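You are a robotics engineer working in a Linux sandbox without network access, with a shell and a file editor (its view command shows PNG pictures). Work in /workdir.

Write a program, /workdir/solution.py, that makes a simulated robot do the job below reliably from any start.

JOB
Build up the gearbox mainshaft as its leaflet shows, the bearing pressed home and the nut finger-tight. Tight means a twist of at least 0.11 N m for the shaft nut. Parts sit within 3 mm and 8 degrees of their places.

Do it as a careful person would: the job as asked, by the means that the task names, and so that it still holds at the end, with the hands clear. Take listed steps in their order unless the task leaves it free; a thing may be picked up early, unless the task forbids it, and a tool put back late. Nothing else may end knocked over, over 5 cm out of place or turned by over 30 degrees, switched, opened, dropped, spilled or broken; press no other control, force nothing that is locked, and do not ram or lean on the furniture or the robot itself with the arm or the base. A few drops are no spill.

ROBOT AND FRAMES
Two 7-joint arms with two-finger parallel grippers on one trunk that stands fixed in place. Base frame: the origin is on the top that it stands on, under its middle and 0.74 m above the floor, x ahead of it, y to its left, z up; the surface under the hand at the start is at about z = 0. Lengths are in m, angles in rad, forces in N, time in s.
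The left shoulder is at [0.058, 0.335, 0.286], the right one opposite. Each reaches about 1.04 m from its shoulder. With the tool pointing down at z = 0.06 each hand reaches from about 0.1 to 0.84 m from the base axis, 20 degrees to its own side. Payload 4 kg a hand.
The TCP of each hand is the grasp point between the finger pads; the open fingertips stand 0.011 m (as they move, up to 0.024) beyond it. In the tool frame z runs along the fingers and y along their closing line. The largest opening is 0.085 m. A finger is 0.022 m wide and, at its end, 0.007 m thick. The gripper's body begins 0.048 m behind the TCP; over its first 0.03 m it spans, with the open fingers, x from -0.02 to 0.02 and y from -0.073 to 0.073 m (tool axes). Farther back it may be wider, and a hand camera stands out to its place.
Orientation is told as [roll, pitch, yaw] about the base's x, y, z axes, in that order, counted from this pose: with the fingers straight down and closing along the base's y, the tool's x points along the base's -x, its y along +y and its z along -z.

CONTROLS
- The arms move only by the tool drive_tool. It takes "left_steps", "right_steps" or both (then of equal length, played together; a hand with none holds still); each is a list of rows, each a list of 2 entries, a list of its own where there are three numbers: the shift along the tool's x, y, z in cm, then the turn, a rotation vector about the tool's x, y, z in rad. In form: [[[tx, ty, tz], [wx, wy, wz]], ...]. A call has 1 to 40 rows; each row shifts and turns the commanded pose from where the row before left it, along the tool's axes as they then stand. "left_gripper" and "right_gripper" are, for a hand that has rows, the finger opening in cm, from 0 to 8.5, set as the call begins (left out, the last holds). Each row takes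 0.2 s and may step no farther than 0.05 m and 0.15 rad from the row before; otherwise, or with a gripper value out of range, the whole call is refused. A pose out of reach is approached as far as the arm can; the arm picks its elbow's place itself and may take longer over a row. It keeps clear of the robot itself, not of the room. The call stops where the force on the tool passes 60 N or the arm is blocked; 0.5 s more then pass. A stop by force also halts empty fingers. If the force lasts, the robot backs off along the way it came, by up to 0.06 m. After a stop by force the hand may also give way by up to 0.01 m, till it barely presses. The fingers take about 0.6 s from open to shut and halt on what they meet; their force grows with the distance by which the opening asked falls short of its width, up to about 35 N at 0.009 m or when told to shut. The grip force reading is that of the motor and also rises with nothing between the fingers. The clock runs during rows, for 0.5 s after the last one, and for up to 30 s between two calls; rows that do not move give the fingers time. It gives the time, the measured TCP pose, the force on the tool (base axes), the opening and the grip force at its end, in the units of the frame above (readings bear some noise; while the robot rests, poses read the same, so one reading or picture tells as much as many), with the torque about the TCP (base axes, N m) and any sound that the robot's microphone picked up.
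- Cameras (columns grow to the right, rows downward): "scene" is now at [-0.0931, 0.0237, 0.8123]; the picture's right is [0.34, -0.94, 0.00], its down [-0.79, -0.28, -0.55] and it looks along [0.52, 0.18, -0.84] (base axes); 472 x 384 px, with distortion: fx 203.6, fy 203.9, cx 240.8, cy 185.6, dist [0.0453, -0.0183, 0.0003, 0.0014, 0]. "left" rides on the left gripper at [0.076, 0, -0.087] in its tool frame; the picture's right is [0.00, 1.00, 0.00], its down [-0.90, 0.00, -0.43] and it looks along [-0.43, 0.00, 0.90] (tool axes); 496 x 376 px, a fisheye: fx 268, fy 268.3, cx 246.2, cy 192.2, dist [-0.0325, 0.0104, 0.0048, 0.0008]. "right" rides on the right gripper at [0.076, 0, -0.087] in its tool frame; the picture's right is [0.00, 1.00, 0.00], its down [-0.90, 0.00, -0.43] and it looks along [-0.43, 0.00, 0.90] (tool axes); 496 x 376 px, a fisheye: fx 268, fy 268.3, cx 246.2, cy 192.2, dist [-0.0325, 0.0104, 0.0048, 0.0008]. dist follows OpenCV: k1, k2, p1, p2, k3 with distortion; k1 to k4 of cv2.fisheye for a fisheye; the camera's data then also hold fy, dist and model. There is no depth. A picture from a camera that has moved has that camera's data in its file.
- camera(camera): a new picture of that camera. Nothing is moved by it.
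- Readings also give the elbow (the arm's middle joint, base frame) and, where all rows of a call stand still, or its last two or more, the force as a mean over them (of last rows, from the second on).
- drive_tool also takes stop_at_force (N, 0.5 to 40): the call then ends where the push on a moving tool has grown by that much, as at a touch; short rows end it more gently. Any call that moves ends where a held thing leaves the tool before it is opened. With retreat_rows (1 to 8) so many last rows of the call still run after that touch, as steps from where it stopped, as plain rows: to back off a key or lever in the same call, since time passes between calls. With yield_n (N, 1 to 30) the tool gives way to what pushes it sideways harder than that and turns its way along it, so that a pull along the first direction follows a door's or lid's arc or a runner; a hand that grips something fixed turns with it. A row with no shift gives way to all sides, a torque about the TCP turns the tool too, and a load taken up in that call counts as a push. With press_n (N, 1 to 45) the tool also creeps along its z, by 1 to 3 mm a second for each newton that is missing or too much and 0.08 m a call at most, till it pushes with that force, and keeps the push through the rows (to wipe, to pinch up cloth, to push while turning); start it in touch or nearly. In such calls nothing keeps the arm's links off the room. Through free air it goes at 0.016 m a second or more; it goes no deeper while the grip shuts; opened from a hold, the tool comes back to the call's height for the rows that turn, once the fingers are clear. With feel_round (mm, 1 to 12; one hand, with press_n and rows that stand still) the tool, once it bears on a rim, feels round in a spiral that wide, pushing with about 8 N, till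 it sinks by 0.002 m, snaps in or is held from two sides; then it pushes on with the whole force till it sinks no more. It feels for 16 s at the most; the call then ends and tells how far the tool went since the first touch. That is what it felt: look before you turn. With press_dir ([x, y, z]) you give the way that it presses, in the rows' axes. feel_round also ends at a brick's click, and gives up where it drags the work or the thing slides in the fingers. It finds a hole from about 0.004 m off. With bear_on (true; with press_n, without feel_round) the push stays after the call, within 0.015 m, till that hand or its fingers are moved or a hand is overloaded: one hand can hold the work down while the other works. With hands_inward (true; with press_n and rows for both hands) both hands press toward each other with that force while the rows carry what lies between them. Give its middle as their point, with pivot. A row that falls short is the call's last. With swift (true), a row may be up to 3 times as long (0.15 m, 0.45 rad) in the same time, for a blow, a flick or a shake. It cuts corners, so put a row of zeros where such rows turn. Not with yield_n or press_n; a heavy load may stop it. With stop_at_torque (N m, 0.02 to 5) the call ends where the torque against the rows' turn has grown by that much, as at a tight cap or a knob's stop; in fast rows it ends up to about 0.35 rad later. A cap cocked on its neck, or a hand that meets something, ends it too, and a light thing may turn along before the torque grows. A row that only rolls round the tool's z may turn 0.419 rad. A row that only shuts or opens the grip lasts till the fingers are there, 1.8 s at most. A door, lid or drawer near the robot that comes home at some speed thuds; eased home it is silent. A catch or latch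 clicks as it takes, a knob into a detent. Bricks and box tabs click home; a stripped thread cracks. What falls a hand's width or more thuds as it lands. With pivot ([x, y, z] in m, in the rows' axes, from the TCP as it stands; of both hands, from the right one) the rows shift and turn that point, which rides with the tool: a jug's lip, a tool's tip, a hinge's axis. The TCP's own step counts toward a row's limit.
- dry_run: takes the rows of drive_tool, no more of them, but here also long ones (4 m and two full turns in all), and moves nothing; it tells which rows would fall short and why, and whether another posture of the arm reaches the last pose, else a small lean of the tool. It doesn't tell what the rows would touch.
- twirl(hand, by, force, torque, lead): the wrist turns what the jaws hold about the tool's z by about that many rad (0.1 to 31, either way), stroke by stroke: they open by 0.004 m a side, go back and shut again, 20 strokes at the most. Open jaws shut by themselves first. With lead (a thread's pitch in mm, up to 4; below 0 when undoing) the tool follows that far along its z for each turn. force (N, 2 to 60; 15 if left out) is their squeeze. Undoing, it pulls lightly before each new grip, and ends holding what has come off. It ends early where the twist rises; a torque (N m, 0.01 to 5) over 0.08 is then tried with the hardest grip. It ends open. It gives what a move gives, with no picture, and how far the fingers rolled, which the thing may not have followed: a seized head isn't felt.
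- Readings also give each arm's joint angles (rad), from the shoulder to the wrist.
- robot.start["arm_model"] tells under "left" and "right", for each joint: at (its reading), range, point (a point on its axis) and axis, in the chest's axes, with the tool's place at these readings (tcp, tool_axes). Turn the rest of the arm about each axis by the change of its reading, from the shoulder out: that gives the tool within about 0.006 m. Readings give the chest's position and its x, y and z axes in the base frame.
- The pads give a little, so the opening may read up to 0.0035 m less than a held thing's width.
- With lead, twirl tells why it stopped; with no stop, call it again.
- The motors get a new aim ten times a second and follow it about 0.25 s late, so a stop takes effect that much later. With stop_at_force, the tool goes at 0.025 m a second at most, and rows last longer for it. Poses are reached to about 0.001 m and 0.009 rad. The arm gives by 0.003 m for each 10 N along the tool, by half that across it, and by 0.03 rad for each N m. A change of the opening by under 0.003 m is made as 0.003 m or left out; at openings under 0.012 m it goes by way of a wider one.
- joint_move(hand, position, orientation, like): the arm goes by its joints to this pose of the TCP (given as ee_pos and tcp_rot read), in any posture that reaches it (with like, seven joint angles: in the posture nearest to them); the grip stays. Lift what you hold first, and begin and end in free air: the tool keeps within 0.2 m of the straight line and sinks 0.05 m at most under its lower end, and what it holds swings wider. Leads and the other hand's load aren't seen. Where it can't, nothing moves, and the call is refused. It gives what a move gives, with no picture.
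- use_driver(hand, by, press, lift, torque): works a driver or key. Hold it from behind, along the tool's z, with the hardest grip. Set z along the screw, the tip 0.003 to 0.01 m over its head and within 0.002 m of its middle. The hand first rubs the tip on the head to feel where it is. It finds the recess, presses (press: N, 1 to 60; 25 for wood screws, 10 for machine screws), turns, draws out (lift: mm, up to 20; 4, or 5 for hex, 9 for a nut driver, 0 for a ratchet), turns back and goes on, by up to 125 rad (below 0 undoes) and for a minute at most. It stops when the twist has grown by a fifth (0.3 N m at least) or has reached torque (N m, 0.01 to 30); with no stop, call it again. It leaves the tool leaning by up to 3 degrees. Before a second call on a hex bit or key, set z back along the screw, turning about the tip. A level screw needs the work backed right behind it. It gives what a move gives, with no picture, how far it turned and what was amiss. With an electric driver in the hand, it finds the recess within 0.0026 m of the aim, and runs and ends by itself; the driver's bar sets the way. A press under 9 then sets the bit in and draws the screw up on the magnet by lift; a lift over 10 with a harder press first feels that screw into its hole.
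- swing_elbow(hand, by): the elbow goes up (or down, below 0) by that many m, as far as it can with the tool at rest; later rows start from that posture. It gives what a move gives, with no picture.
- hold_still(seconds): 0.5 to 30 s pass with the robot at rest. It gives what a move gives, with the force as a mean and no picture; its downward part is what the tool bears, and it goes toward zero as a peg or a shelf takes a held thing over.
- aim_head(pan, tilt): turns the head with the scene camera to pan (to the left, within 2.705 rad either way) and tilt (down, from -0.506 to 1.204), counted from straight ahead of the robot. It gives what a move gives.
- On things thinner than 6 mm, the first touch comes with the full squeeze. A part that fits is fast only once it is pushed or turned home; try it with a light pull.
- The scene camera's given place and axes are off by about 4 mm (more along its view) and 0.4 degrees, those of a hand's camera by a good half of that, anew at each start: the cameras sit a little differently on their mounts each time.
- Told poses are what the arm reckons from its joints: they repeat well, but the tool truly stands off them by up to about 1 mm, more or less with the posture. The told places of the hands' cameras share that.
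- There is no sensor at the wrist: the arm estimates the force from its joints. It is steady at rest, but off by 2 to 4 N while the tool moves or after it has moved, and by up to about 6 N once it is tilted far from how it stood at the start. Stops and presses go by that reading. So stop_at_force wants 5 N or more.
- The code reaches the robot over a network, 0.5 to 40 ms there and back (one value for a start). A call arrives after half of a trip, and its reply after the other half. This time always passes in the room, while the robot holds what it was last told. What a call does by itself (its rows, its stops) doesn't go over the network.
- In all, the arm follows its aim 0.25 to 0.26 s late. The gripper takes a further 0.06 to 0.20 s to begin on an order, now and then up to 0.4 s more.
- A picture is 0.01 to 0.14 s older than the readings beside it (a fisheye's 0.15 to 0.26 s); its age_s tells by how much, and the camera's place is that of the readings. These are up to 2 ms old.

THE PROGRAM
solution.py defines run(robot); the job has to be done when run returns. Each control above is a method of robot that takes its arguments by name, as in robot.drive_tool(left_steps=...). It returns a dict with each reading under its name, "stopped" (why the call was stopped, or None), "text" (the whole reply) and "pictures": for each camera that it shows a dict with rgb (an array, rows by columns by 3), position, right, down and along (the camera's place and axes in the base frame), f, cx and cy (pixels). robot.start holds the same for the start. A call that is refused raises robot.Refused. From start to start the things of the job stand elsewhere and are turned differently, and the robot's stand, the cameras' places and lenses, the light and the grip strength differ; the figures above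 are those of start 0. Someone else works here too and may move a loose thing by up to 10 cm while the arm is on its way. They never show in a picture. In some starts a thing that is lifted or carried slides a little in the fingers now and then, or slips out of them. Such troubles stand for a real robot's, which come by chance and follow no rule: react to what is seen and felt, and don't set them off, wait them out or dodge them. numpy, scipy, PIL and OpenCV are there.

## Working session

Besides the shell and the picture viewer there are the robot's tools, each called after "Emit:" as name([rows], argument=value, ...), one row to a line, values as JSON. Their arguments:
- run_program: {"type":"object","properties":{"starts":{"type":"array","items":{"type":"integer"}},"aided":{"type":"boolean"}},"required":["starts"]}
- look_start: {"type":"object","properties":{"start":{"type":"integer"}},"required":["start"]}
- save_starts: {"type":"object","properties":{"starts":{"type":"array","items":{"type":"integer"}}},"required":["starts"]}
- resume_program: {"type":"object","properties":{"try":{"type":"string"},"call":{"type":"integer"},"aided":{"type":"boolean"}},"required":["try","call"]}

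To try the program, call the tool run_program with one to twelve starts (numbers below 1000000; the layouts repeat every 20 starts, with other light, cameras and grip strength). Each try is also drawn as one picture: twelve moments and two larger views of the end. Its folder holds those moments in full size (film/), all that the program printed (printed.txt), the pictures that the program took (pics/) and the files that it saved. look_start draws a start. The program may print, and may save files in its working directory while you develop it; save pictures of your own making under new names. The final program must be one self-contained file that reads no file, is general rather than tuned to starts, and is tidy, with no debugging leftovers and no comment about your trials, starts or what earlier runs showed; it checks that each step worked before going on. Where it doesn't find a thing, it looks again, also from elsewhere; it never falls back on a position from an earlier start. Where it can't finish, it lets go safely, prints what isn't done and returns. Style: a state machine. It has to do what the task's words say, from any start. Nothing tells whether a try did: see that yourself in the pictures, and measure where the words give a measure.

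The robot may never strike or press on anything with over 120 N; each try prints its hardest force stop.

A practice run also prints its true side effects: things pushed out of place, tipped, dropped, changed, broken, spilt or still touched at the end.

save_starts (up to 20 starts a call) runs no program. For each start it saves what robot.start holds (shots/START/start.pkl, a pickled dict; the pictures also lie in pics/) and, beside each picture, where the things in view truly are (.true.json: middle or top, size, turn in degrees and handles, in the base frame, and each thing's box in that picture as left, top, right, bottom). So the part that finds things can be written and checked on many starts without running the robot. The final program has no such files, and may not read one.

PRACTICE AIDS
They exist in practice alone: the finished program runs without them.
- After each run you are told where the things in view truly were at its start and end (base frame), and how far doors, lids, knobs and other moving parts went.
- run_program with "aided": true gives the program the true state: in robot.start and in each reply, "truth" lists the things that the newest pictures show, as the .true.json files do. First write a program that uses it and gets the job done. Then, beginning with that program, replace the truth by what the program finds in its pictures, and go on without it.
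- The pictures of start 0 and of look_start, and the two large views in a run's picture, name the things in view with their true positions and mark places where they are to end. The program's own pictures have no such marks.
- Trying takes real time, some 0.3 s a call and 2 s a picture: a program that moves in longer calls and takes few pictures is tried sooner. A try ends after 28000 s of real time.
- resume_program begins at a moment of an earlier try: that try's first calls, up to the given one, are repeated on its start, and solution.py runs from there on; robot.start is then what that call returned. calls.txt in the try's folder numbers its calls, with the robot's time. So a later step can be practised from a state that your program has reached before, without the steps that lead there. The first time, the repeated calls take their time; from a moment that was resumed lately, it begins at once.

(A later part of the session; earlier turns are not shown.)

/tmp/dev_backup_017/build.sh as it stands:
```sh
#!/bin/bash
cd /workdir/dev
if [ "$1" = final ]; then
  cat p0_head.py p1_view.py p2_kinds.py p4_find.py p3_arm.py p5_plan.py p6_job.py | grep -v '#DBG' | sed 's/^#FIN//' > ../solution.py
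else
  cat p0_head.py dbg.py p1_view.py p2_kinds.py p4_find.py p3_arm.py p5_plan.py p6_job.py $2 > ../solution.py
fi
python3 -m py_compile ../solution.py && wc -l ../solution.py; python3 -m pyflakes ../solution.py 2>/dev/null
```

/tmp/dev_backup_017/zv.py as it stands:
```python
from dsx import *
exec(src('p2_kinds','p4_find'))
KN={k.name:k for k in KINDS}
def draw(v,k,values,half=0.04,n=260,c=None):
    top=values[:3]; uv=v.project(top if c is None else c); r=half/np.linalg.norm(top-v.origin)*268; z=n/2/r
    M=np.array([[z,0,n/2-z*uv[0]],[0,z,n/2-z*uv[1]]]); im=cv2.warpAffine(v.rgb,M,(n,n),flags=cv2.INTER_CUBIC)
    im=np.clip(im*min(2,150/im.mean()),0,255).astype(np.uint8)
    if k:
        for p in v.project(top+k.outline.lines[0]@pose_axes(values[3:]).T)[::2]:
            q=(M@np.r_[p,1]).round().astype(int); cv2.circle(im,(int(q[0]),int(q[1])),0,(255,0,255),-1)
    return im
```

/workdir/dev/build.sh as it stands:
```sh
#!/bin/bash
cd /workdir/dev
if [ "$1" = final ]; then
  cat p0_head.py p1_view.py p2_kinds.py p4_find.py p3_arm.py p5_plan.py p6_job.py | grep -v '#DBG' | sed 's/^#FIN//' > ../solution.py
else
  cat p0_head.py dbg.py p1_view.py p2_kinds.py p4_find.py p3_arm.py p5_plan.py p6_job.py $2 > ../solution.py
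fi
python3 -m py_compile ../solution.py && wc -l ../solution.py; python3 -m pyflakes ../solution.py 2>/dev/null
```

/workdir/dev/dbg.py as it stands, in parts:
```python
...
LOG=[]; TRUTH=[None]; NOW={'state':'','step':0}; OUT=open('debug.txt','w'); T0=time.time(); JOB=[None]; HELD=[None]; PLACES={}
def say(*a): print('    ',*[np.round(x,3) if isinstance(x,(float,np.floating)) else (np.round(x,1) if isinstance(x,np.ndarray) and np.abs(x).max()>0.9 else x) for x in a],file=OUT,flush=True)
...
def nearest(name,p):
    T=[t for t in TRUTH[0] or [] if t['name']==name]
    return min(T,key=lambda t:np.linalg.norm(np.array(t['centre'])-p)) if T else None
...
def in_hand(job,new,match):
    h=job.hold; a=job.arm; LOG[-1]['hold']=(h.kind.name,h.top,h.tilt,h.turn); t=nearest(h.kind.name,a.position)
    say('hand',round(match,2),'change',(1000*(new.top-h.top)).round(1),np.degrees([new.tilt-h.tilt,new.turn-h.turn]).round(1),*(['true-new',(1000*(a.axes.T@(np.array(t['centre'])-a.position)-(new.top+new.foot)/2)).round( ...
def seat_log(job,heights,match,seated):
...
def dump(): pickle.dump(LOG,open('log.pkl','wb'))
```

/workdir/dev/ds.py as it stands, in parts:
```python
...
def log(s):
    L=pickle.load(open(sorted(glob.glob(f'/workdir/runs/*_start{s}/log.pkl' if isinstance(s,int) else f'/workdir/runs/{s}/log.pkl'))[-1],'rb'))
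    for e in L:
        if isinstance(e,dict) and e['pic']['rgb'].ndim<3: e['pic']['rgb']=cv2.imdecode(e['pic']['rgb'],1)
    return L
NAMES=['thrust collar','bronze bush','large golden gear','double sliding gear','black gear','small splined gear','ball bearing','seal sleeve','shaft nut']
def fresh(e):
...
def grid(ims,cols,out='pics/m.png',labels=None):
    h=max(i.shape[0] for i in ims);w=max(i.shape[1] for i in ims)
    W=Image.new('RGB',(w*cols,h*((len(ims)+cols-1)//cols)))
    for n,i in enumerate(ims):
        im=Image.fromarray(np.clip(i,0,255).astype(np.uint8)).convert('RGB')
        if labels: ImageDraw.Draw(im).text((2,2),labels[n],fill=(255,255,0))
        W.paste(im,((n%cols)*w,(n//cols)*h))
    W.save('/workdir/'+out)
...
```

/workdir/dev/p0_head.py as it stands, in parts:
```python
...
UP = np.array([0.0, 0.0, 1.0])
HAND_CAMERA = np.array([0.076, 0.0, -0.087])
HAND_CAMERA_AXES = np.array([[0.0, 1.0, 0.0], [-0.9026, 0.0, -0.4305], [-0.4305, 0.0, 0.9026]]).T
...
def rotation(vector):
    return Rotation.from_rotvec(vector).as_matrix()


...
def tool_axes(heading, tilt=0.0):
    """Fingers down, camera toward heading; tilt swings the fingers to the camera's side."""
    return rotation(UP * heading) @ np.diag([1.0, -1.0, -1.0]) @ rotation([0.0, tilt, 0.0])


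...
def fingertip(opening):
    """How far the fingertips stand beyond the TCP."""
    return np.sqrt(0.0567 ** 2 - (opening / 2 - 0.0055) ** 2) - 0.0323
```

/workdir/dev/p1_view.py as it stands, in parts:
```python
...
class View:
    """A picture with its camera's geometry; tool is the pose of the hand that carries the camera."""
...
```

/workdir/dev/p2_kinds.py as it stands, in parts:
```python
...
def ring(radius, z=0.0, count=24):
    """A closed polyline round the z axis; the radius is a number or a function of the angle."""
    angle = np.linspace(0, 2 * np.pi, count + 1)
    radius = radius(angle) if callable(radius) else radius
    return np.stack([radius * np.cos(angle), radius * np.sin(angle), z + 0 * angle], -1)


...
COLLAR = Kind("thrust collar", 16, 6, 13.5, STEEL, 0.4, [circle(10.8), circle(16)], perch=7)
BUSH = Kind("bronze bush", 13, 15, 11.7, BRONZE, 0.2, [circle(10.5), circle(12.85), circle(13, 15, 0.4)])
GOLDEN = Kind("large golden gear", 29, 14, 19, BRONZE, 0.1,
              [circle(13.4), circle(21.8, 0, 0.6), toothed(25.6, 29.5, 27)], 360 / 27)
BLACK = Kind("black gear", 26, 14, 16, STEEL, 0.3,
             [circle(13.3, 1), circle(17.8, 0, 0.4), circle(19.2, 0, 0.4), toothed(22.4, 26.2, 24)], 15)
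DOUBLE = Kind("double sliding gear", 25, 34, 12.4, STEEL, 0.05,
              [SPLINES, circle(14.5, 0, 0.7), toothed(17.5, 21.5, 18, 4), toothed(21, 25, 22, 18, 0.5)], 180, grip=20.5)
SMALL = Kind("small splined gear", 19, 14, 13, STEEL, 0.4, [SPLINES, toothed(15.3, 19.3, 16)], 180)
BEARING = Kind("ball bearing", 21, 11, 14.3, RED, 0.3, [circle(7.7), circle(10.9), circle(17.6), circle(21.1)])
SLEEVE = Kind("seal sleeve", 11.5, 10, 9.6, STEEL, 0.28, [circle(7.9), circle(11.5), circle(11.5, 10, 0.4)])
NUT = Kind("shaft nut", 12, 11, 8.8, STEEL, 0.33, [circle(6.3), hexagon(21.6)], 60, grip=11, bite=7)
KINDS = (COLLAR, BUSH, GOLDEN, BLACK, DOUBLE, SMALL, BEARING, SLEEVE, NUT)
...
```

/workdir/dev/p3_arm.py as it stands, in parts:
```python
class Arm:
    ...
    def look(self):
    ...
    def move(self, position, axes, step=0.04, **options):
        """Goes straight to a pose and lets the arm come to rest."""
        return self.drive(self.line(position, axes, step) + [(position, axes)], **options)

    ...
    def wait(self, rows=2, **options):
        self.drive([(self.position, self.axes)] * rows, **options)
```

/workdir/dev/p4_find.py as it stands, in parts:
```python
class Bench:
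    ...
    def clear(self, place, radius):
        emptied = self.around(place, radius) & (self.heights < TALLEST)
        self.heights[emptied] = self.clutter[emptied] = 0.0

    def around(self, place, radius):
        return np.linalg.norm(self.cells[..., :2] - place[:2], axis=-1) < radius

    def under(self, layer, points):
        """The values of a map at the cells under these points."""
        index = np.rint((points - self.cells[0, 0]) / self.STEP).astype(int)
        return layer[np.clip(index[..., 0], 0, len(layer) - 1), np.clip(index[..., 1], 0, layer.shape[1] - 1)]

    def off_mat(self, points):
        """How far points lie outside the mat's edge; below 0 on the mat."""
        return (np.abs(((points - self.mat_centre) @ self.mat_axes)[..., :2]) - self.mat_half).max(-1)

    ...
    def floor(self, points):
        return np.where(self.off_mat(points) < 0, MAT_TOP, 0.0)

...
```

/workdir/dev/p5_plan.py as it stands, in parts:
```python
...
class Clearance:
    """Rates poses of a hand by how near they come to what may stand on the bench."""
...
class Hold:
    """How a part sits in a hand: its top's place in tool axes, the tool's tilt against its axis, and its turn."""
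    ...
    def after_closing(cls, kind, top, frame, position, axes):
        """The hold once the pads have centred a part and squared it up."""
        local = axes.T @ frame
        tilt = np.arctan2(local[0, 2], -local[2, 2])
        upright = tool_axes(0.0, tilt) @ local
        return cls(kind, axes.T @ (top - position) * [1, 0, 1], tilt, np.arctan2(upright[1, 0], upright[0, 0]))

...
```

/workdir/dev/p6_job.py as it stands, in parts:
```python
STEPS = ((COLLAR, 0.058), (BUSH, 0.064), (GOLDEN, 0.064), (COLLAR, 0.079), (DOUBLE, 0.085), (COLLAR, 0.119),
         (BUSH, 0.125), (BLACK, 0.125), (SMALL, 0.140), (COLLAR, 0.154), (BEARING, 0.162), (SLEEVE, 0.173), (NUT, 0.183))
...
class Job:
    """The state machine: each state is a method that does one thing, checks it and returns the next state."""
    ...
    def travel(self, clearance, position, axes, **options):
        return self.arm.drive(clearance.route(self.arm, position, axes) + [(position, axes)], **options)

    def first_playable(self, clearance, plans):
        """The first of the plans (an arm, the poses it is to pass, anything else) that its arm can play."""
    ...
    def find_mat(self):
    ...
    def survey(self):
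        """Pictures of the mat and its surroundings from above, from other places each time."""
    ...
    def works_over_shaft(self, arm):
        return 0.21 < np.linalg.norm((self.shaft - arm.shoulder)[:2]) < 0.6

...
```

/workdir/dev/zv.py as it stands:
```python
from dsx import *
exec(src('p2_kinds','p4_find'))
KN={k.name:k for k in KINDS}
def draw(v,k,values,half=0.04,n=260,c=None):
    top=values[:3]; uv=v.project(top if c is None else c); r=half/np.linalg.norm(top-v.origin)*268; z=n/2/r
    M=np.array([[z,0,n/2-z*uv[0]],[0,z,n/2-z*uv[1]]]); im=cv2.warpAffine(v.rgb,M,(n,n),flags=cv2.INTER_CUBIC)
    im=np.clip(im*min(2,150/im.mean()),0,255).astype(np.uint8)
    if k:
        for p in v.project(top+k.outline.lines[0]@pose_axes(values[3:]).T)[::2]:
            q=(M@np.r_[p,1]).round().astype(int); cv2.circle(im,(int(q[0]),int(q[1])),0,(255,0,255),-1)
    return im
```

```bash
cd /workdir/runs; for s in 60 63 65 67; do echo == $s; awk '/^\[/{k=$1" "$2} /^ +(tip|hand|seat|foot|pressed|twirl)/{ $1=$1; if($1=="tip"){printf "\n%s ",k}; gsub(/nudge \[0. 0. 0.\] 0.0/,""); gsub(/\[0\.[0-9]+, .*$/,""); gsub(/TRUE foot [0-9.]+/,""); printf "%s | ",$0}' 018_start$s/debug.txt | sed 's/  */ /g; s/\[ /[/g; s/change//; s/true-new/tn/; s/the twist at the wrist rose to the torque asked for/TW/g'| cut -c1-330; echo; done
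```

```text
== 60

[0 thrust tip [-0.165 0.313 -0.155] 0.44 | hand 0.75  [-0.3 -0. -1.6] [1. 0.] tn [0.6 0.3 1.2] tilt 0 | foot at 130.8 of 130.2 | seat 0.44@+2 0.18@+4 OK | 
[1 bronze tip [-0.128 0.368 -0.003] 0.48 | hand 0.42  [-1. 0.5 -0.7] [-0.7 0. ] tn [0.4 -0.1 0.7] tilt 0 | foot at 127.4 of 127.6 | seat 0.26@-1 0.12@+4 OK | 
[2 large tip [0.036 0.51 -0.006] 0.46 | hand 0.37  [-0.2 -0. 1. ] [-0.3 1.7] tn [0.4 0.3 -1.1] tilt 0 | foot at 132.6 of 131.3 | seat 0.30@+0 0.18@+4 OK | 
[3 thrust tip [-0.243 0.755 -0.01 ] 0.5 | hand 0.75  [-0.1 -0. -0.5] [0.3 0. ] tn [0.5 0. 0.7] tilt 0 | foot at 129.6 of 129.4 | seat 0.46@+0 0.08@+4 OK | 
[4 double tip [-0.091 0.484 -0.009] 0.44 | hand 0.49  [-0.1 0. -0.8] [0.2 0.2] tn [0.4 -0.4 0.2] tilt 0 | foot at 110.3 of 110.4 | seat 0.16@+0 0.08@+66 OK | seat 0.18@+0 0.07@+65 OK | seat 0.15@+0 0.07@+66 OK | 
[5 thrust tip [-0.519 0.454 -0.029] 0.41 | hand 0.79  [-0.2 -0. -0.8] [0.4 0. ] tn [0.2 0.1 0.9] tilt 0 | foot at 129.9 of 129.6 | seat 0.43@-1 0.07@+4 OK | 
[6 bronze tip [-0.299 -0.102 -0.023] 0.45 | hand 0.4  [-0.6 0.5 -2.9] [2.8 0. ] tn [0.5 -0.3 0. ] tilt 0 | foot at 129.9 of 130.2 | seat 0.27@-1 0.16@+64 OK | 
[7 black tip [-0.414 0.103 -0.03 ] 0.47 | hand 0.59  [-0. -0. -0.4] [-0.2 -0.1] tn [0.3 0.4 0.9] tilt 0 | foot at 131.6 of 131.8 | seat 0.37@+3 0.27@+4 OK | 
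[8 small tip [-0.88 -0.341 0.002] 0.39 | hand 0.64  [0.2 -0. -0.2] [0.5 0. ] tn [-0. 0.5 0.2] tilt 0 | foot at 140.3 of 140.0 | seat 0.31@-1 0.17@+53 OK | 
[9 thrust tip [0.04 0.293 -0.01 ] 0.42 | hand 0.76  [0.1 0. -0.6] [0.6 0. ] tn [0.4 -0. 1.7] tilt 1 | foot at 154.8 of 154.0 | seat 0.53@+1 0.13@+4 OK | 
[10 ball tip [0.013 0.58 -0.017] 0.4 | hand 0.74  [-0. -0. -0.2] [0.1 0. ] tn [0.3 -0.2 0.5] tilt 0 | foot at 164.0 of 163.0 | pressed 35 touch 1.1 sank 1.7 | seat 0.48@+1 0.14@+4 OK | 
[11 seal tip [-0.675 0.679 0.005] 0.42 | hand 0.72  [-0. -0. 0.3] [0.2 0. ] tn [0.4 0.3 0.4] tilt 0 | foot at 172.9 of 173.0 | seat 0.35@+0 0.09@+4 OK | 

== 63

[0 thrust tip [0.057 -0.095 0. ] 0.52 | hand 0.57  [-0.4 0.4 -1.2] [-0. 0.] tn [0.1 -0.7 0.2] tilt 0 | foot at 129.3 of 129.9 | seat 0.45@+0 0.30@+4 OK | 
[1 bronze tip [-0.174 -0.197 0.005] 0.52 | hand 0.44  [-0.1 -0.5 -0.4] [1.1 0. ] tn [0.4 -0. -0.3] tilt 0 | foot at 128.3 of 127.4 | seat 0.30@-1 0.14@+4 OK | 
[2 large tip [0.03 -0.337 -0.022] 0.49 | hand 0.43  [0.1 -0.1 -0.3] [-0.1 -0.1] tn [0. -0.5 0. ] tilt 0 | foot at 133.1 of 133.2 | seat 0.28@+2 0.20@+5 OK | 
[3 thrust tip [-0.379 0.103 0.001] 0.46 | hand 0.6  [-0.5 -0.1 -0.8] [0.3 0. ] tn [0.3 0. 1. ] tilt 0 | foot at 130.0 of 129.2 | seat 0.47@+0 0.14@+4 OK | 
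[4 double tip [-0.081 0.348 -0.002] 0.49 | hand 0.39  [0. 0. 0.5] [0.2 0.1] tn [0.4 0.1 0.3] tilt 0 | foot at 108.7 of 109.5 | seat 0.10@+1 0.06@+63 OK | seat 0.10@-2 0.07@+63 OK | seat 0.09@-2 0.07@+63 OK | 
[5 thrust tip [-0.286 0.371 -0.001] 0.48 | hand 0.57  [-0.5 -0. 2. ] [2. 0.] tn [0.7 -0.2 -0.1] tilt 0 | seat 0.37@+0 0.10@+62 OK | 
[6 bronze tip [0.261 -0.171 -0.005] 0.43 | hand 0.43  [0.4 -0.1 -0.5] [1.7 0. ] tn [-0.4 0.1 0.7] tilt 1 | foot at 126.9 of 127.0 | seat 0.27@-1 0.14@+61 OK | 
[7 black tip [-0.423 0.036 0.001] 0.48 | hand 0.6  [0.8 0. -1.6] [0.3 -0.4] tn [0.5 -0.2 0.2] tilt 0 | foot at 133.5 of 133.3 | seat 0.37@+1 0.24@+4 OK | 
[8 small tip [-0.691 0.897 -0.005] 0.41 | hand 0.55  [0.6 0.1 2.3] [0.1 -0.1] tn [0.2 -0.2 1.5] tilt 0 | foot at 140.8 of 140.0 | seat 0.25@+0 0.11@+54 OK | 
[9 thrust tip [-0.826 -0.663 0.009] 0.41 | hand 0.54  [-0.3 0.1 0.1] [0.6 0. ] tn [0.7 -0.5 1.1] tilt 0 | foot at 154.8 of 154.0 | seat 0.42@+1 0.11@+4 OK | 
[10 ball tip [-0.856 -0.39 0.001] 0.47 | hand 0.59  [-0.1 0.3 -0.3] [0.7 0. ] tn [0.7 -1.2 0. ] tilt 180 | foot at 162.6 of 163.0 | pressed 35 touch 0.6 sank 1.4 | seat 0.43@-2 0.13@+10 OK | 
[11 seal tip [0.135 -0.445 -0.026] 0.47 | hand 0.56  [-0.5 -0. -0.2] [0.6 0. ] tn [0.3 -0.3 0.2] tilt 0 | foot at 173.4 of 173.0 | seat 0.44@+1 0.21@+4 OK | 

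== 65

[0 thrust tip [0.324 -0.529 -0.005] 0.51 | hand 0.82  [-0.1 -0.1 -2. ] [0.5 0. ] tn [-0.9 0.5 1.1] tilt 0 | foot at 131.3 of 130.5 | seat 0.41@+1 0.15@+4 OK | 
[1 bronze tip [0. -1.1 -0. ] 0.42 | hand 0.63  [-0.1 -0.1 -0.4] [0.2 0. ] tn [-0.3 -0.1 0.5] tilt 0 | foot at 127.6 of 127.2 | seat 0.25@+0 0.09@+4 OK | 
[2 large tip [0.3 -0.9 -0. ] 0.44 | hand 0.43  [0.4 -0.2 -1.2] [1.7 0.1] tn [-0.4 0.3 0.9] tilt 0 | foot at 134.5 of 134.0 | seat 0.32@+1 0.19@+4 OK | 
[3 thrust tip [-0.234 -0.629 -0.021] 0.47 | hand 0.85  [-0.1 -0.1 -0.8] [0.2 0. ] tn [-0.8 -0.5 1.4] tilt 1 | foot at 128.7 of 129.3 | seat 0.42@+0 0.08@+4 OK | 
[4 double tip [-0.02 -0.77 0.001] 0.47 | hand 0.35  [-0.1 -0.1 -0.2] [0.2 -0.5] tn [-0.2 0.7 -0.8] tilt 0 | foot at 110.9 of 110.1 | seat 0.12@+0 0.05@+70 OK | seat 0.11@-1 0.05@+70 OK | seat 0.10@-2 0.04@+70 OK | 
[5 thrust tip [-0.137 -0.638 -0.006] 0.43 | hand 0.82  [-0.4 -0.1 -0.8] [0.1 0. ] tn [-1.6 -0. 1.3] tilt 1 | foot at 130.1 of 129.4 | seat 0.38@-1 0.05@+61 OK | 
[6 bronze tip [0.5 -1. -0. ] 0.47 | hand 0.61  [-0.1 -0.1 -1.6] [0.5 0. ] tn [1.2 0.3 -0.3] tilt 1 | foot at 157.4 of 128.6 | foot at 145.9 of 128.6 nudge [0.6 1. 0. ] 0.0 | foot at 128.5 of 128.6 nudge [-0.6 1. 0. ] 0.0 | seat 0.27@+0 0.18@+4 OK | 
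[7 black tip [0.7 -1.1 0. ] 0.43 | hand 0.57  [-0.4 -0.2 -0.6] [-0.3 0.5] tn [-0. 0.3 0.6] tilt 0 | foot at 131.8 of 131.9 | seat 0.42@-1 0.24@+4 OK | 
[8 small tip [0.008 0.577 -0.002] 0.42 | hand 0.51  [-0.1 -0.1 -0.2] [0.2 -0.1] tn [-0.2 -0.2 0. ] tilt 0 | foot at 140.1 of 140.0 | seat 0.20@+0 0.14@+53 OK | seat 0.29@+1 0.11@+53 OK | 
[9 thrust tip [0.111 -0.812 -0.023] 0.47 | hand 0.8  [-0.1 -0.1 -2.1] [0.4 0. ] tn [-0.5 0.1 0.3] tilt 1 | foot at 154.7 of 154.0 | seat 0.55@-1 0.12@+4 OK | 
[10 ball tip [0.114 -0.614 -0.038] 0.44 | hand 0.76  [-0.2 -0.2 -0.1] [0.1 0. ] tn [-0.8 0.1 0.1] tilt 0 | foot at 163.7 of 163.0 | pressed 35 touch 0.5 sank 1.2 | seat 0.52@-1 0.16@+4 OK | 
[11 seal tip [0.13 -0.472 0.001] 0.5 | hand 0.7  [-0.8 -0.1 -1.2] [0.4 0. ] tn [-0.1 0.7 0.7] tilt 1 | foot at 173.0 of 173.0 | seat 0.39@+0 0.08@+4 OK | 
[12 shaft tip [-0.7 -1.7 -0. ] 0.43 | hand 0.55  [-0.3 -0.1 -1. ] [0.4 -0.3] tn [-0.5 -0.2 -0.3] tilt 0 | foot at 192.3 of 192.0 | twirl 14.137 3.3 None (0.189, -150.0) | twirl 15.533 7.6 None (0.185, 40.0) | twirl 7.837 8.9 TW (0.183, -60.0) | twirl 0.0 8.9 TW (0.183, -60.0) | seat 0.61@+0 0.26@+4 OK | 

== 67

[0 thrust tip [-0.104 -0.495 0.001] 0.53 | hand 0.59  [-1. 0.2 -0.6] [1.1 0. ] tn [0.2 -0.6 -0.7] tilt 0 | foot at 128.9 of 128.8 | seat 0.41@+0 0.23@+4 OK | 
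[1 bronze tip [0.676 0.171 0.002] 0.53 | hand 0.41  [-0.1 -0.3 -0.2] [0.7 0. ] tn [-0.3 -0.2 0.8] tilt 1 | foot at 127.2 of 126.9 | seat 0.30@+0 0.09@+4 OK | 
[2 large tip [0.779 -0.258 0.002] 0.52 | hand 0.44  [0.6 -0.1 -1.3] [0.8 -0. ] tn [-0.8 -0.3 -0.2] tilt 0 | foot at 133.6 of 134.0 | seat 0.31@+2 0.20@+4 OK | 
[3 thrust tip [0.338 -0.071 -0.017] 0.48 | hand 0.63  [-0.1 0.3 0.2] [0.3 0. ] tn [-1.1 -1.2 0.7] tilt 0 | foot at 128.6 of 127.9 | seat 0.43@+1 0.12@+4 OK | 
[4 double tip [-0.264 0.033 -0.023] 0.47 | hand 0.35  [-0. -0.1 0.2] [0.1 0. ] tn [0.4 -0.3 -0.4] tilt 0 | foot at 108.7 of 108.8 | seat 0.09@-2 0.08@+55 OK | seat 0.10@-2 0.07@+55 OK | seat 0.09@-2 0.07@+55 OK | 
[5 thrust tip [0.798 -0.105 -0.002] 0.53 | hand 0.64  [-0.6 0.2 -0.3] [0.4 0. ] tn [-0.3 -0.1 -0.5] tilt 0 | foot at 129.6 of 129.3 | seat 0.41@+0 0.13@+61 OK | 
[6 bronze tip [-0.68 0.3 0.001] 0.42 | hand 0.42  [-0.5 -0.2 -0.9] [1.5 0. ] tn [1.3 0.3 -0.9] tilt 180 | foot at 128.2 of 128.0 | seat 0.26@-2 0.12@+4 OK | 
[7 black tip [-0.9 0.1 -0. ] 0.46 | hand 0.56  [-0.6 -0.2 -1.8] [0.2 -0.5] tn [-0.2 0.6 0.6] tilt 1 | foot at 132.5 of 132.7 | seat 0.31@+0 0.23@+5 OK | 
[8 small tip [0.526 0.406 -0.013] 0.39 | hand 0.55  [0.1 -0.1 0.1] [0. -0.1] tn [0.4 -0.4 -0.1] tilt 1 | foot at 140.2 of 140.0 | seat 0.38@-1 0.17@+57 OK | 
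[9 thrust tip [0.706 -0.119 0.006] 0.4 | hand 0.62  [-0.3 0.4 -0. ] [0.1 0. ] tn [-1.8 -0.3 1. ] tilt 1 | foot at 154.5 of 154.0 | seat 0.47@+0 0.13@+4 OK | 
[10 ball tip [-0.538 0.354 0.003] 0.44 | hand 0.55  [-0. -0. -0.2] [0.1 0. ] tn [-0.1 -0.2 0.4] tilt 0 | foot at 181.1 of 163.0 | foot at 183.1 of 163.0 nudge [0.6 1. 0. ] 0.0 | foot at 163.6 of 163.0 nudge [-0.6 1. 0. ] 0.0 | pressed 35 touch 0.6 sank 1.5 | seat 0.42@-1 0.16@+12 OK | 
[11 seal tip [-0.353 0.075 -0.001] 0.44 | hand 0.5  [-0.5 -0.1 -0.6] [0.6 0. ] tn [0.5 0.4 -0.2] tilt 0 | foot at 172.4 of 173.0 | seat 0.36@-1 0.23@+4 OK | 
[12 shaft tip [0.098 0.42 0.056] 0.45 | hand 0.48  [-0.5 0.1 -0.8] [0.2 3.3] tn [-0. -0.4 -0.7] tilt 0 | foot at 190.9 of 192.0 | twirl 15.359 2.0 None (0.188, 141.0) | twirl 12.566 3.4 None (0.185, 141.0) | twirl 9.652 4.9 TW (0.183, -59.0) | twirl 0.0 4.9 TW (0.183, -59.0) | seat 0.57@+0 0.28@+4 OK | 
```

```bash
cd /workdir/dev; export OMP_NUM_THREADS=1 OPENBLAS_NUM_THREADS=1; cat >> zv.py <<'E'
def vw(e): P,T,_=e['tcp']; return View(e['pic'],P+T@e['eye'],T@HAND_CAMERA_AXES,(P,T))
E
cat > a4.py <<'E'
from zv import *
ims=[];lab=[]
for s in (60,63,65,66,67,68):
    L=log(s)
    E=[e for e in L if e['state']=='inspect' and e['step']>=11 and 'sight' in e][:4]
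    for e in E:
        n,val,m=e['sight']; t=min(e['truth'],key=lambda t:np.linalg.norm(t['centre']-val[:3]))
        ims.append(draw(vw(e),None,val,0.025,220)); lab.append(f"{s} {n} {m:.2f} / {t['name']}")
grid(ims,6,labels=lab)
E
python3 a4.py; sed -n 1,40p z6.py; cat z7.py
```

```text
from dsx import *
exec(src('p2_kinds','p4_find'))
import time,sys
from multiprocessing import Pool
cv2.setNumThreads(1)
def job(s):
    L=log(s); E=[e for e in L if e['tag']=='survey']; V=[view(e,s) for e in E]; B=Bench(V); out=[]
    pk=B.blobs(0.013,40)
    for i,e in enumerate(L):
        if e['tag'][0]!='hover': continue
        t=fresh(e)
        if not t: continue
        idx=[i]+([i+1] if L[min(i+1,len(L)-1)]['tag'][0]=='top' else [])
        if len(sys.argv)>1:
            if len(idx)<2: continue
            idx=idx[1:]
        W=[view(L[j],s) for j in idx]
        c=np.array(t['centre']); P=[(c+np.r_[np.random.default_rng(i).normal(size=2)*0.002,0],t)]
        for p in pk:
            if 0.03<np.linalg.norm(p-c)<0.085 and all(v.shows(p) for v in W) and not any(u['name'] in NAMES and np.linalg.norm(np.array(u['centre'])[:2]-p[:2])<0.025 for u in e['truth']): P.append((p,None))
        for p,tt in P[:1]:
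            for k in KINDS:
                if tt is None and k.radius>0.017: continue
                if tt["name"]!=k.name: continue
                S=Sighting(k,W,B,p,0.008)
                out.append(dict(s=s,idx=idx,kind=k.name,p=p,values=S.values,fits=S.fits,merit=S.merit,c=S.top-k.height/2*S.axes[:,2],t=tt))
    return out
if __name__=='__main__':
    t0=time.time()
    with Pool(2) as P: R=P.map(job,range(40,60))
    pickle.dump(R,open('close.pkl','wb')); print(time.time()-t0)
from ds import *
R=sum(pickle.load(open('close.pkl','rb')),[])
for n in NAMES:
    O=[o for o in R if o['kind']==n]; G=[o for o in O if o['t'] and o['t']['name']==n]; Bd=sorted([o for o in O if not(o['t'] and o['t']['name']==n)],key=lambda o:-o['merit'])
    er=np.array([(o['c']-o['t']['centre'])*1e3 for o in G])
    print(n,len(G),np.percentile([o['merit'] for o in G],[0,10,50]).round(2),'bad',[(o['t'] and o['t']['name'][-7:],round(float(o['merit']),2)) for o in Bd[:4]],'err',np.median(np.abs(er),0).round(1))
    for o,e in zip(G,er):
        tl=np.degrees(np.linalg.norm(o['values'][3:5]))
        if (np.abs(e).max()>2.8 and o["s"]!=40) or abs(tl-o['t']['tilt'])>4: print('    ',o['s'],o['idx'],e.round(1),round(tl),o['t']['tilt'],[round(float(f[1]),2) for f in o['fits']])
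```

View /workdir/pics/m.png

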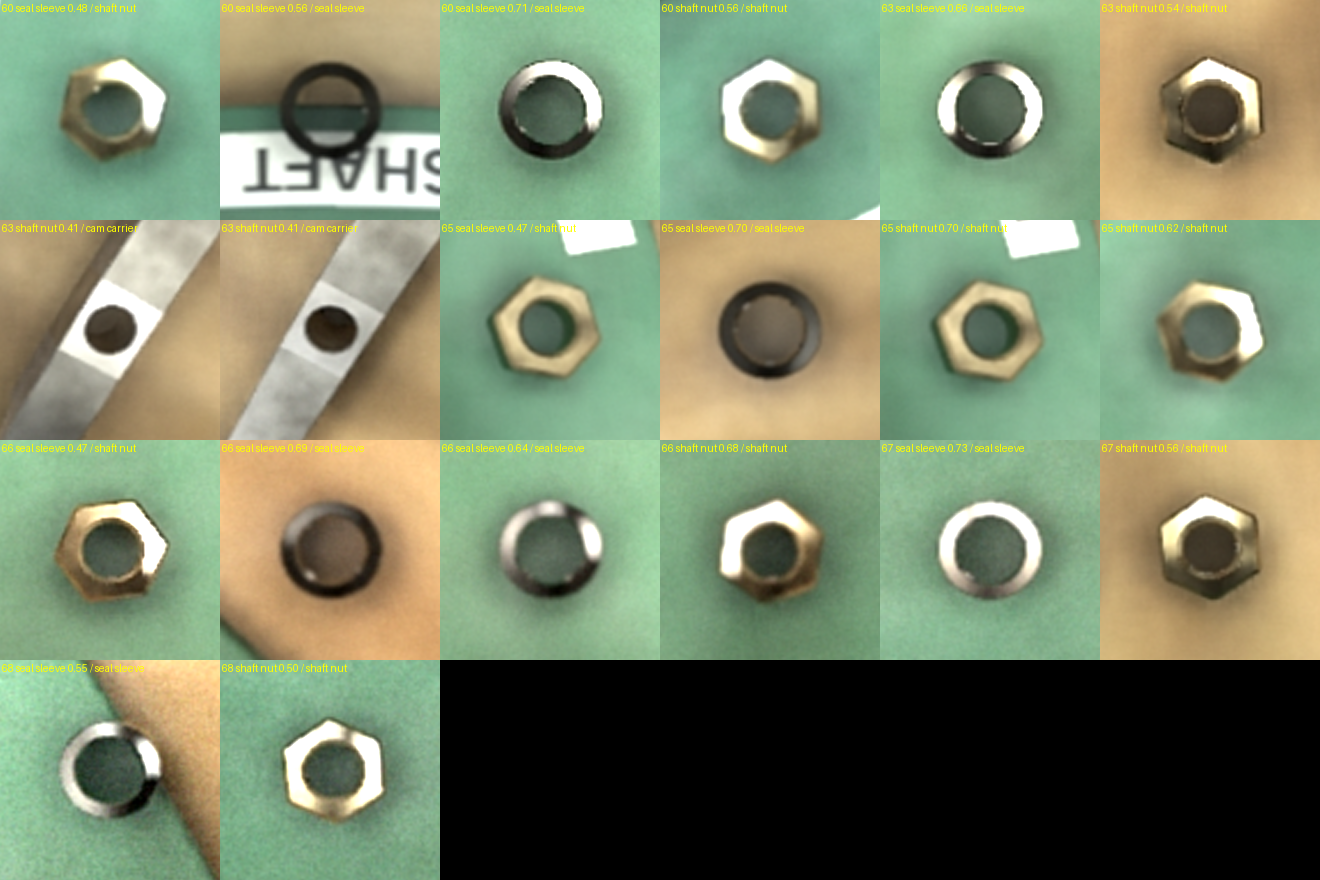

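```bash
cd /workdir/dev; sed -i 's/return 0.21 < np.linalg.norm((self.shaft - arm.shoulder)\[:2\]) < 0.6/return np.linalg.norm((self.shaft - arm.shoulder)[:2]) < 0.6/' p6_job.py; cat > t_odd.py <<'E'


class Fake:
    pass


def run(robot):
    job = Job(robot); JOB[0] = job
    rnd = np.random.default_rng(int(abs(robot.start['pictures']['scene']['f'] * 1e4)) % 100000)
    try:
        job.find_mat(); NOW['state'] = 'survey0'; job.survey()
        truth = {}
        for e in LOG:
            for t in e['truth']: truth[t['name'], tuple(np.round(t['centre'], 2))] = t
        KN = {k.name: k for k in KINDS}
        parts = [t for t in truth.values() if t['name'] in KN and t['tilt'] < 3 and job.bench.off_mat(np.array(t['centre'])) < 0 and min(np.linalg.norm((t['centre'] - a.shoulder)[:2]) for a in job.arms) > 0.24]
        seen, todo = set(), []
        for t in parts:
            if t['name'] not in seen or t['name'] == 'bronze bush': seen.add(t['name']); todo.append(t)
        corners = list(rnd.permutation(4)); placed = []
        for t in todo:
            k = KN[t['name']]; job.step = [s[0] for s in STEPS].index(k)
            mode = {DOUBLE: rnd.choice(['lie', 'flip']), NUT: 'lie', SLEEVE: 'lie', BUSH: rnd.choice(['lie', 'lie', 'plate']), GOLDEN: rnd.choice(['flip', 'edge']), BLACK: rnd.choice(['flip', 'edge']), COLLAR: rnd.choice(['plate', 'edge']), BEARING: rnd.choice(['plate', 'edge', 'lie']), SMALL: rnd.choice(['plate', 'flip', 'lie'])}[k]
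            if mode in ('plate', 'edge') and not corners: continue
            c = np.array(t['centre']); top = c + UP * k.height / 2
            part = Fake(); part.kind, part.centre = k, c
            cl = Clearance(job.bench, job.shaft, part)
            tilt = {'lie': 0.8, 'flip': 1.0}.get(mode, 0.0)
            heads = np.radians(t['yaw']) + np.arange(12) * np.pi / 6 + (np.pi / 6 if k is NUT else 0) * 0
            if k is NUT: heads = heads[::2]
            plans = []
            for h in heads:
                ax = tool_axes(h, tilt); touch = top - UP * (min(k.height - 0.001, 0.013) - 0.004 * np.sin(tilt))
                p = touch + ax @ [0.007 * (tilt > 0), 0, -fingertip(k.grip)]
                cost = sum(cl.cost((p - d * ax[:, 2])[None], ax[None], k.opening)[0] for d in (0, 0.03, 0.06))
                plans += [(cost + 0.5 * (a is not job.arm), a, [(p - 0.06 * ax[:, 2], ax), (p, ax)]) for a in job.arms if job.works_over_shaft(a)]
            plan = job.first_playable(cl, [p[1:] for p in sorted(plans, key=lambda p: p[0]) if p[0] < 6])
            if not plan: say('skip', k.name); continue
            arm, (hov, g) = plan
            job.travel(cl, *hov, opening=k.opening); arm.move(*g, 0.01); arm.wait(opening=0.0)
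            hold = Hold.after_closing(k, top, np.eye(3), arm.position, arm.axes); mid = (hold.top + hold.foot) / 2
            arm.move(g[0] + 0.06 * UP, g[1], 0.02); job.bench.clear(c, k.radius + 0.004)
            if arm.opening < 0.01: continue
            cl = Clearance(job.bench, job.shaft); plans = []
            if mode in ('lie', 'flip'):
                end = tilt - (np.pi / 2 if mode == 'lie' else 2.1)
                for spot in [c] + [c + np.r_[rnd.uniform(-0.09, 0.09, 2), 0] for _ in range(14)]:
                    if job.bench.under(cl.maps[..., 2], spot + ring(k.radius, count=8)).max() > 0 or abs(job.bench.off_mat(spot)) < k.radius + 0.01: continue
                    z = float(job.bench.floor(spot)) + (k.radius if mode == 'lie' else 0.87 * k.radius + 0.25 * k.height) + 0.002
                    for h in rnd.uniform(0, 6.28, 8):
                        ax = tool_axes(h, end); p = np.r_[spot[:2], z] - ax @ mid
                        plans.append((cl.cost(p[None], ax[None], k.opening)[0] + rnd.uniform(), arm, [(p + 0.04 * UP, ax), (p, ax)]))
            else:
                a = corners.pop() * np.pi / 2 + rnd.uniform(-0.25, 0.25); d = np.array([np.cos(a), np.sin(a), 0])
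                spot = job.shaft + d * (0.052 + 0.45 * k.radius if mode == 'edge' else max(0.044, 0.03 + k.radius))
                for h, end in ((a, -0.4), (a + np.pi, 0.4), (a, -0.55), (a + np.pi, 0.55)):
                    ax = tool_axes(h, end); p = np.r_[spot[:2], 0.03 + k.height / 2 + 0.45 * k.radius] - ax @ mid
                    plans.append((len(plans), arm, [(p - 0.05 * ax[:, 2], ax), (p, ax)]))
            plan = job.first_playable(cl, [p[1:] for p in sorted(plans, key=lambda p: p[0]) if p[0] < 6])
            hov, g = plan[1] if plan else (hov, g)
            if plan: job.travel(cl, *hov)
            arm.move(*g, 0.01); where = arm.position + arm.axes @ mid
            arm.wait(opening=k.opening); arm.move(g[0] - 0.06 * g[1][:, 2], g[1], 0.015)
            job.bench.heights[job.bench.around(where, k.radius + 0.012)] = 0.06
            say('placed', k.name, mode, bool(plan), where); placed.append((k, where))
        NOW['state'] = 'survey1'; job.surveys = 0; job.survey(); cl = Clearance(job.bench, job.shaft)
        TRUTH[0] = sum([e['truth'] for e in LOG[-8:]], []); ts = [(k, nearest(k.name, w)) for k, w in placed]
        for k, t in ts:
            if not t: continue
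            c = np.array(t['centre']); print(k.name, t['centre'], t['tilt'], end='; '); h0 = rnd.uniform(0, 6.28)
            for n, lean in enumerate((0.0, 0.6, 0.6, 0.6)):
                plans = []
                for h, tl, dist in product(np.arange(12) * np.pi / 6, (0, 0.25, 0.5), (0.14, 0.17, 0.21)):
                    d = rotation(UP * (h0 + 2.1 * n)) @ [np.sin(lean), 0, np.cos(lean)]
                    ax = tool_axes(h, tl); p = c + UP * k.height / 2 + dist * d - ax @ HAND_CAMERA
                    off = np.arccos(-d @ (ax @ HAND_CAMERA_AXES)[:, 2])
                    if off < 0.5: plans += [(12 * dist + 2 * tl + 3 * cl.cost(p[None], ax[None], 0.085)[0] + (a is not job.arm), a, [(p, ax)]) for a in job.arms]
                plan = job.first_playable(cl, [p[1:] for p in sorted(plans, key=lambda p: p[0]) if p[0] < 7])
                if plan:
                    job.travel(cl, *plan[1][0], opening=0.085); NOW['state'] = 'close'; job.arm.look(); LOG[-1].update(t=t, n=n)
    finally:
        dump()
E
./build.sh t_odd.py
```

```text
1216 ../solution.py
```

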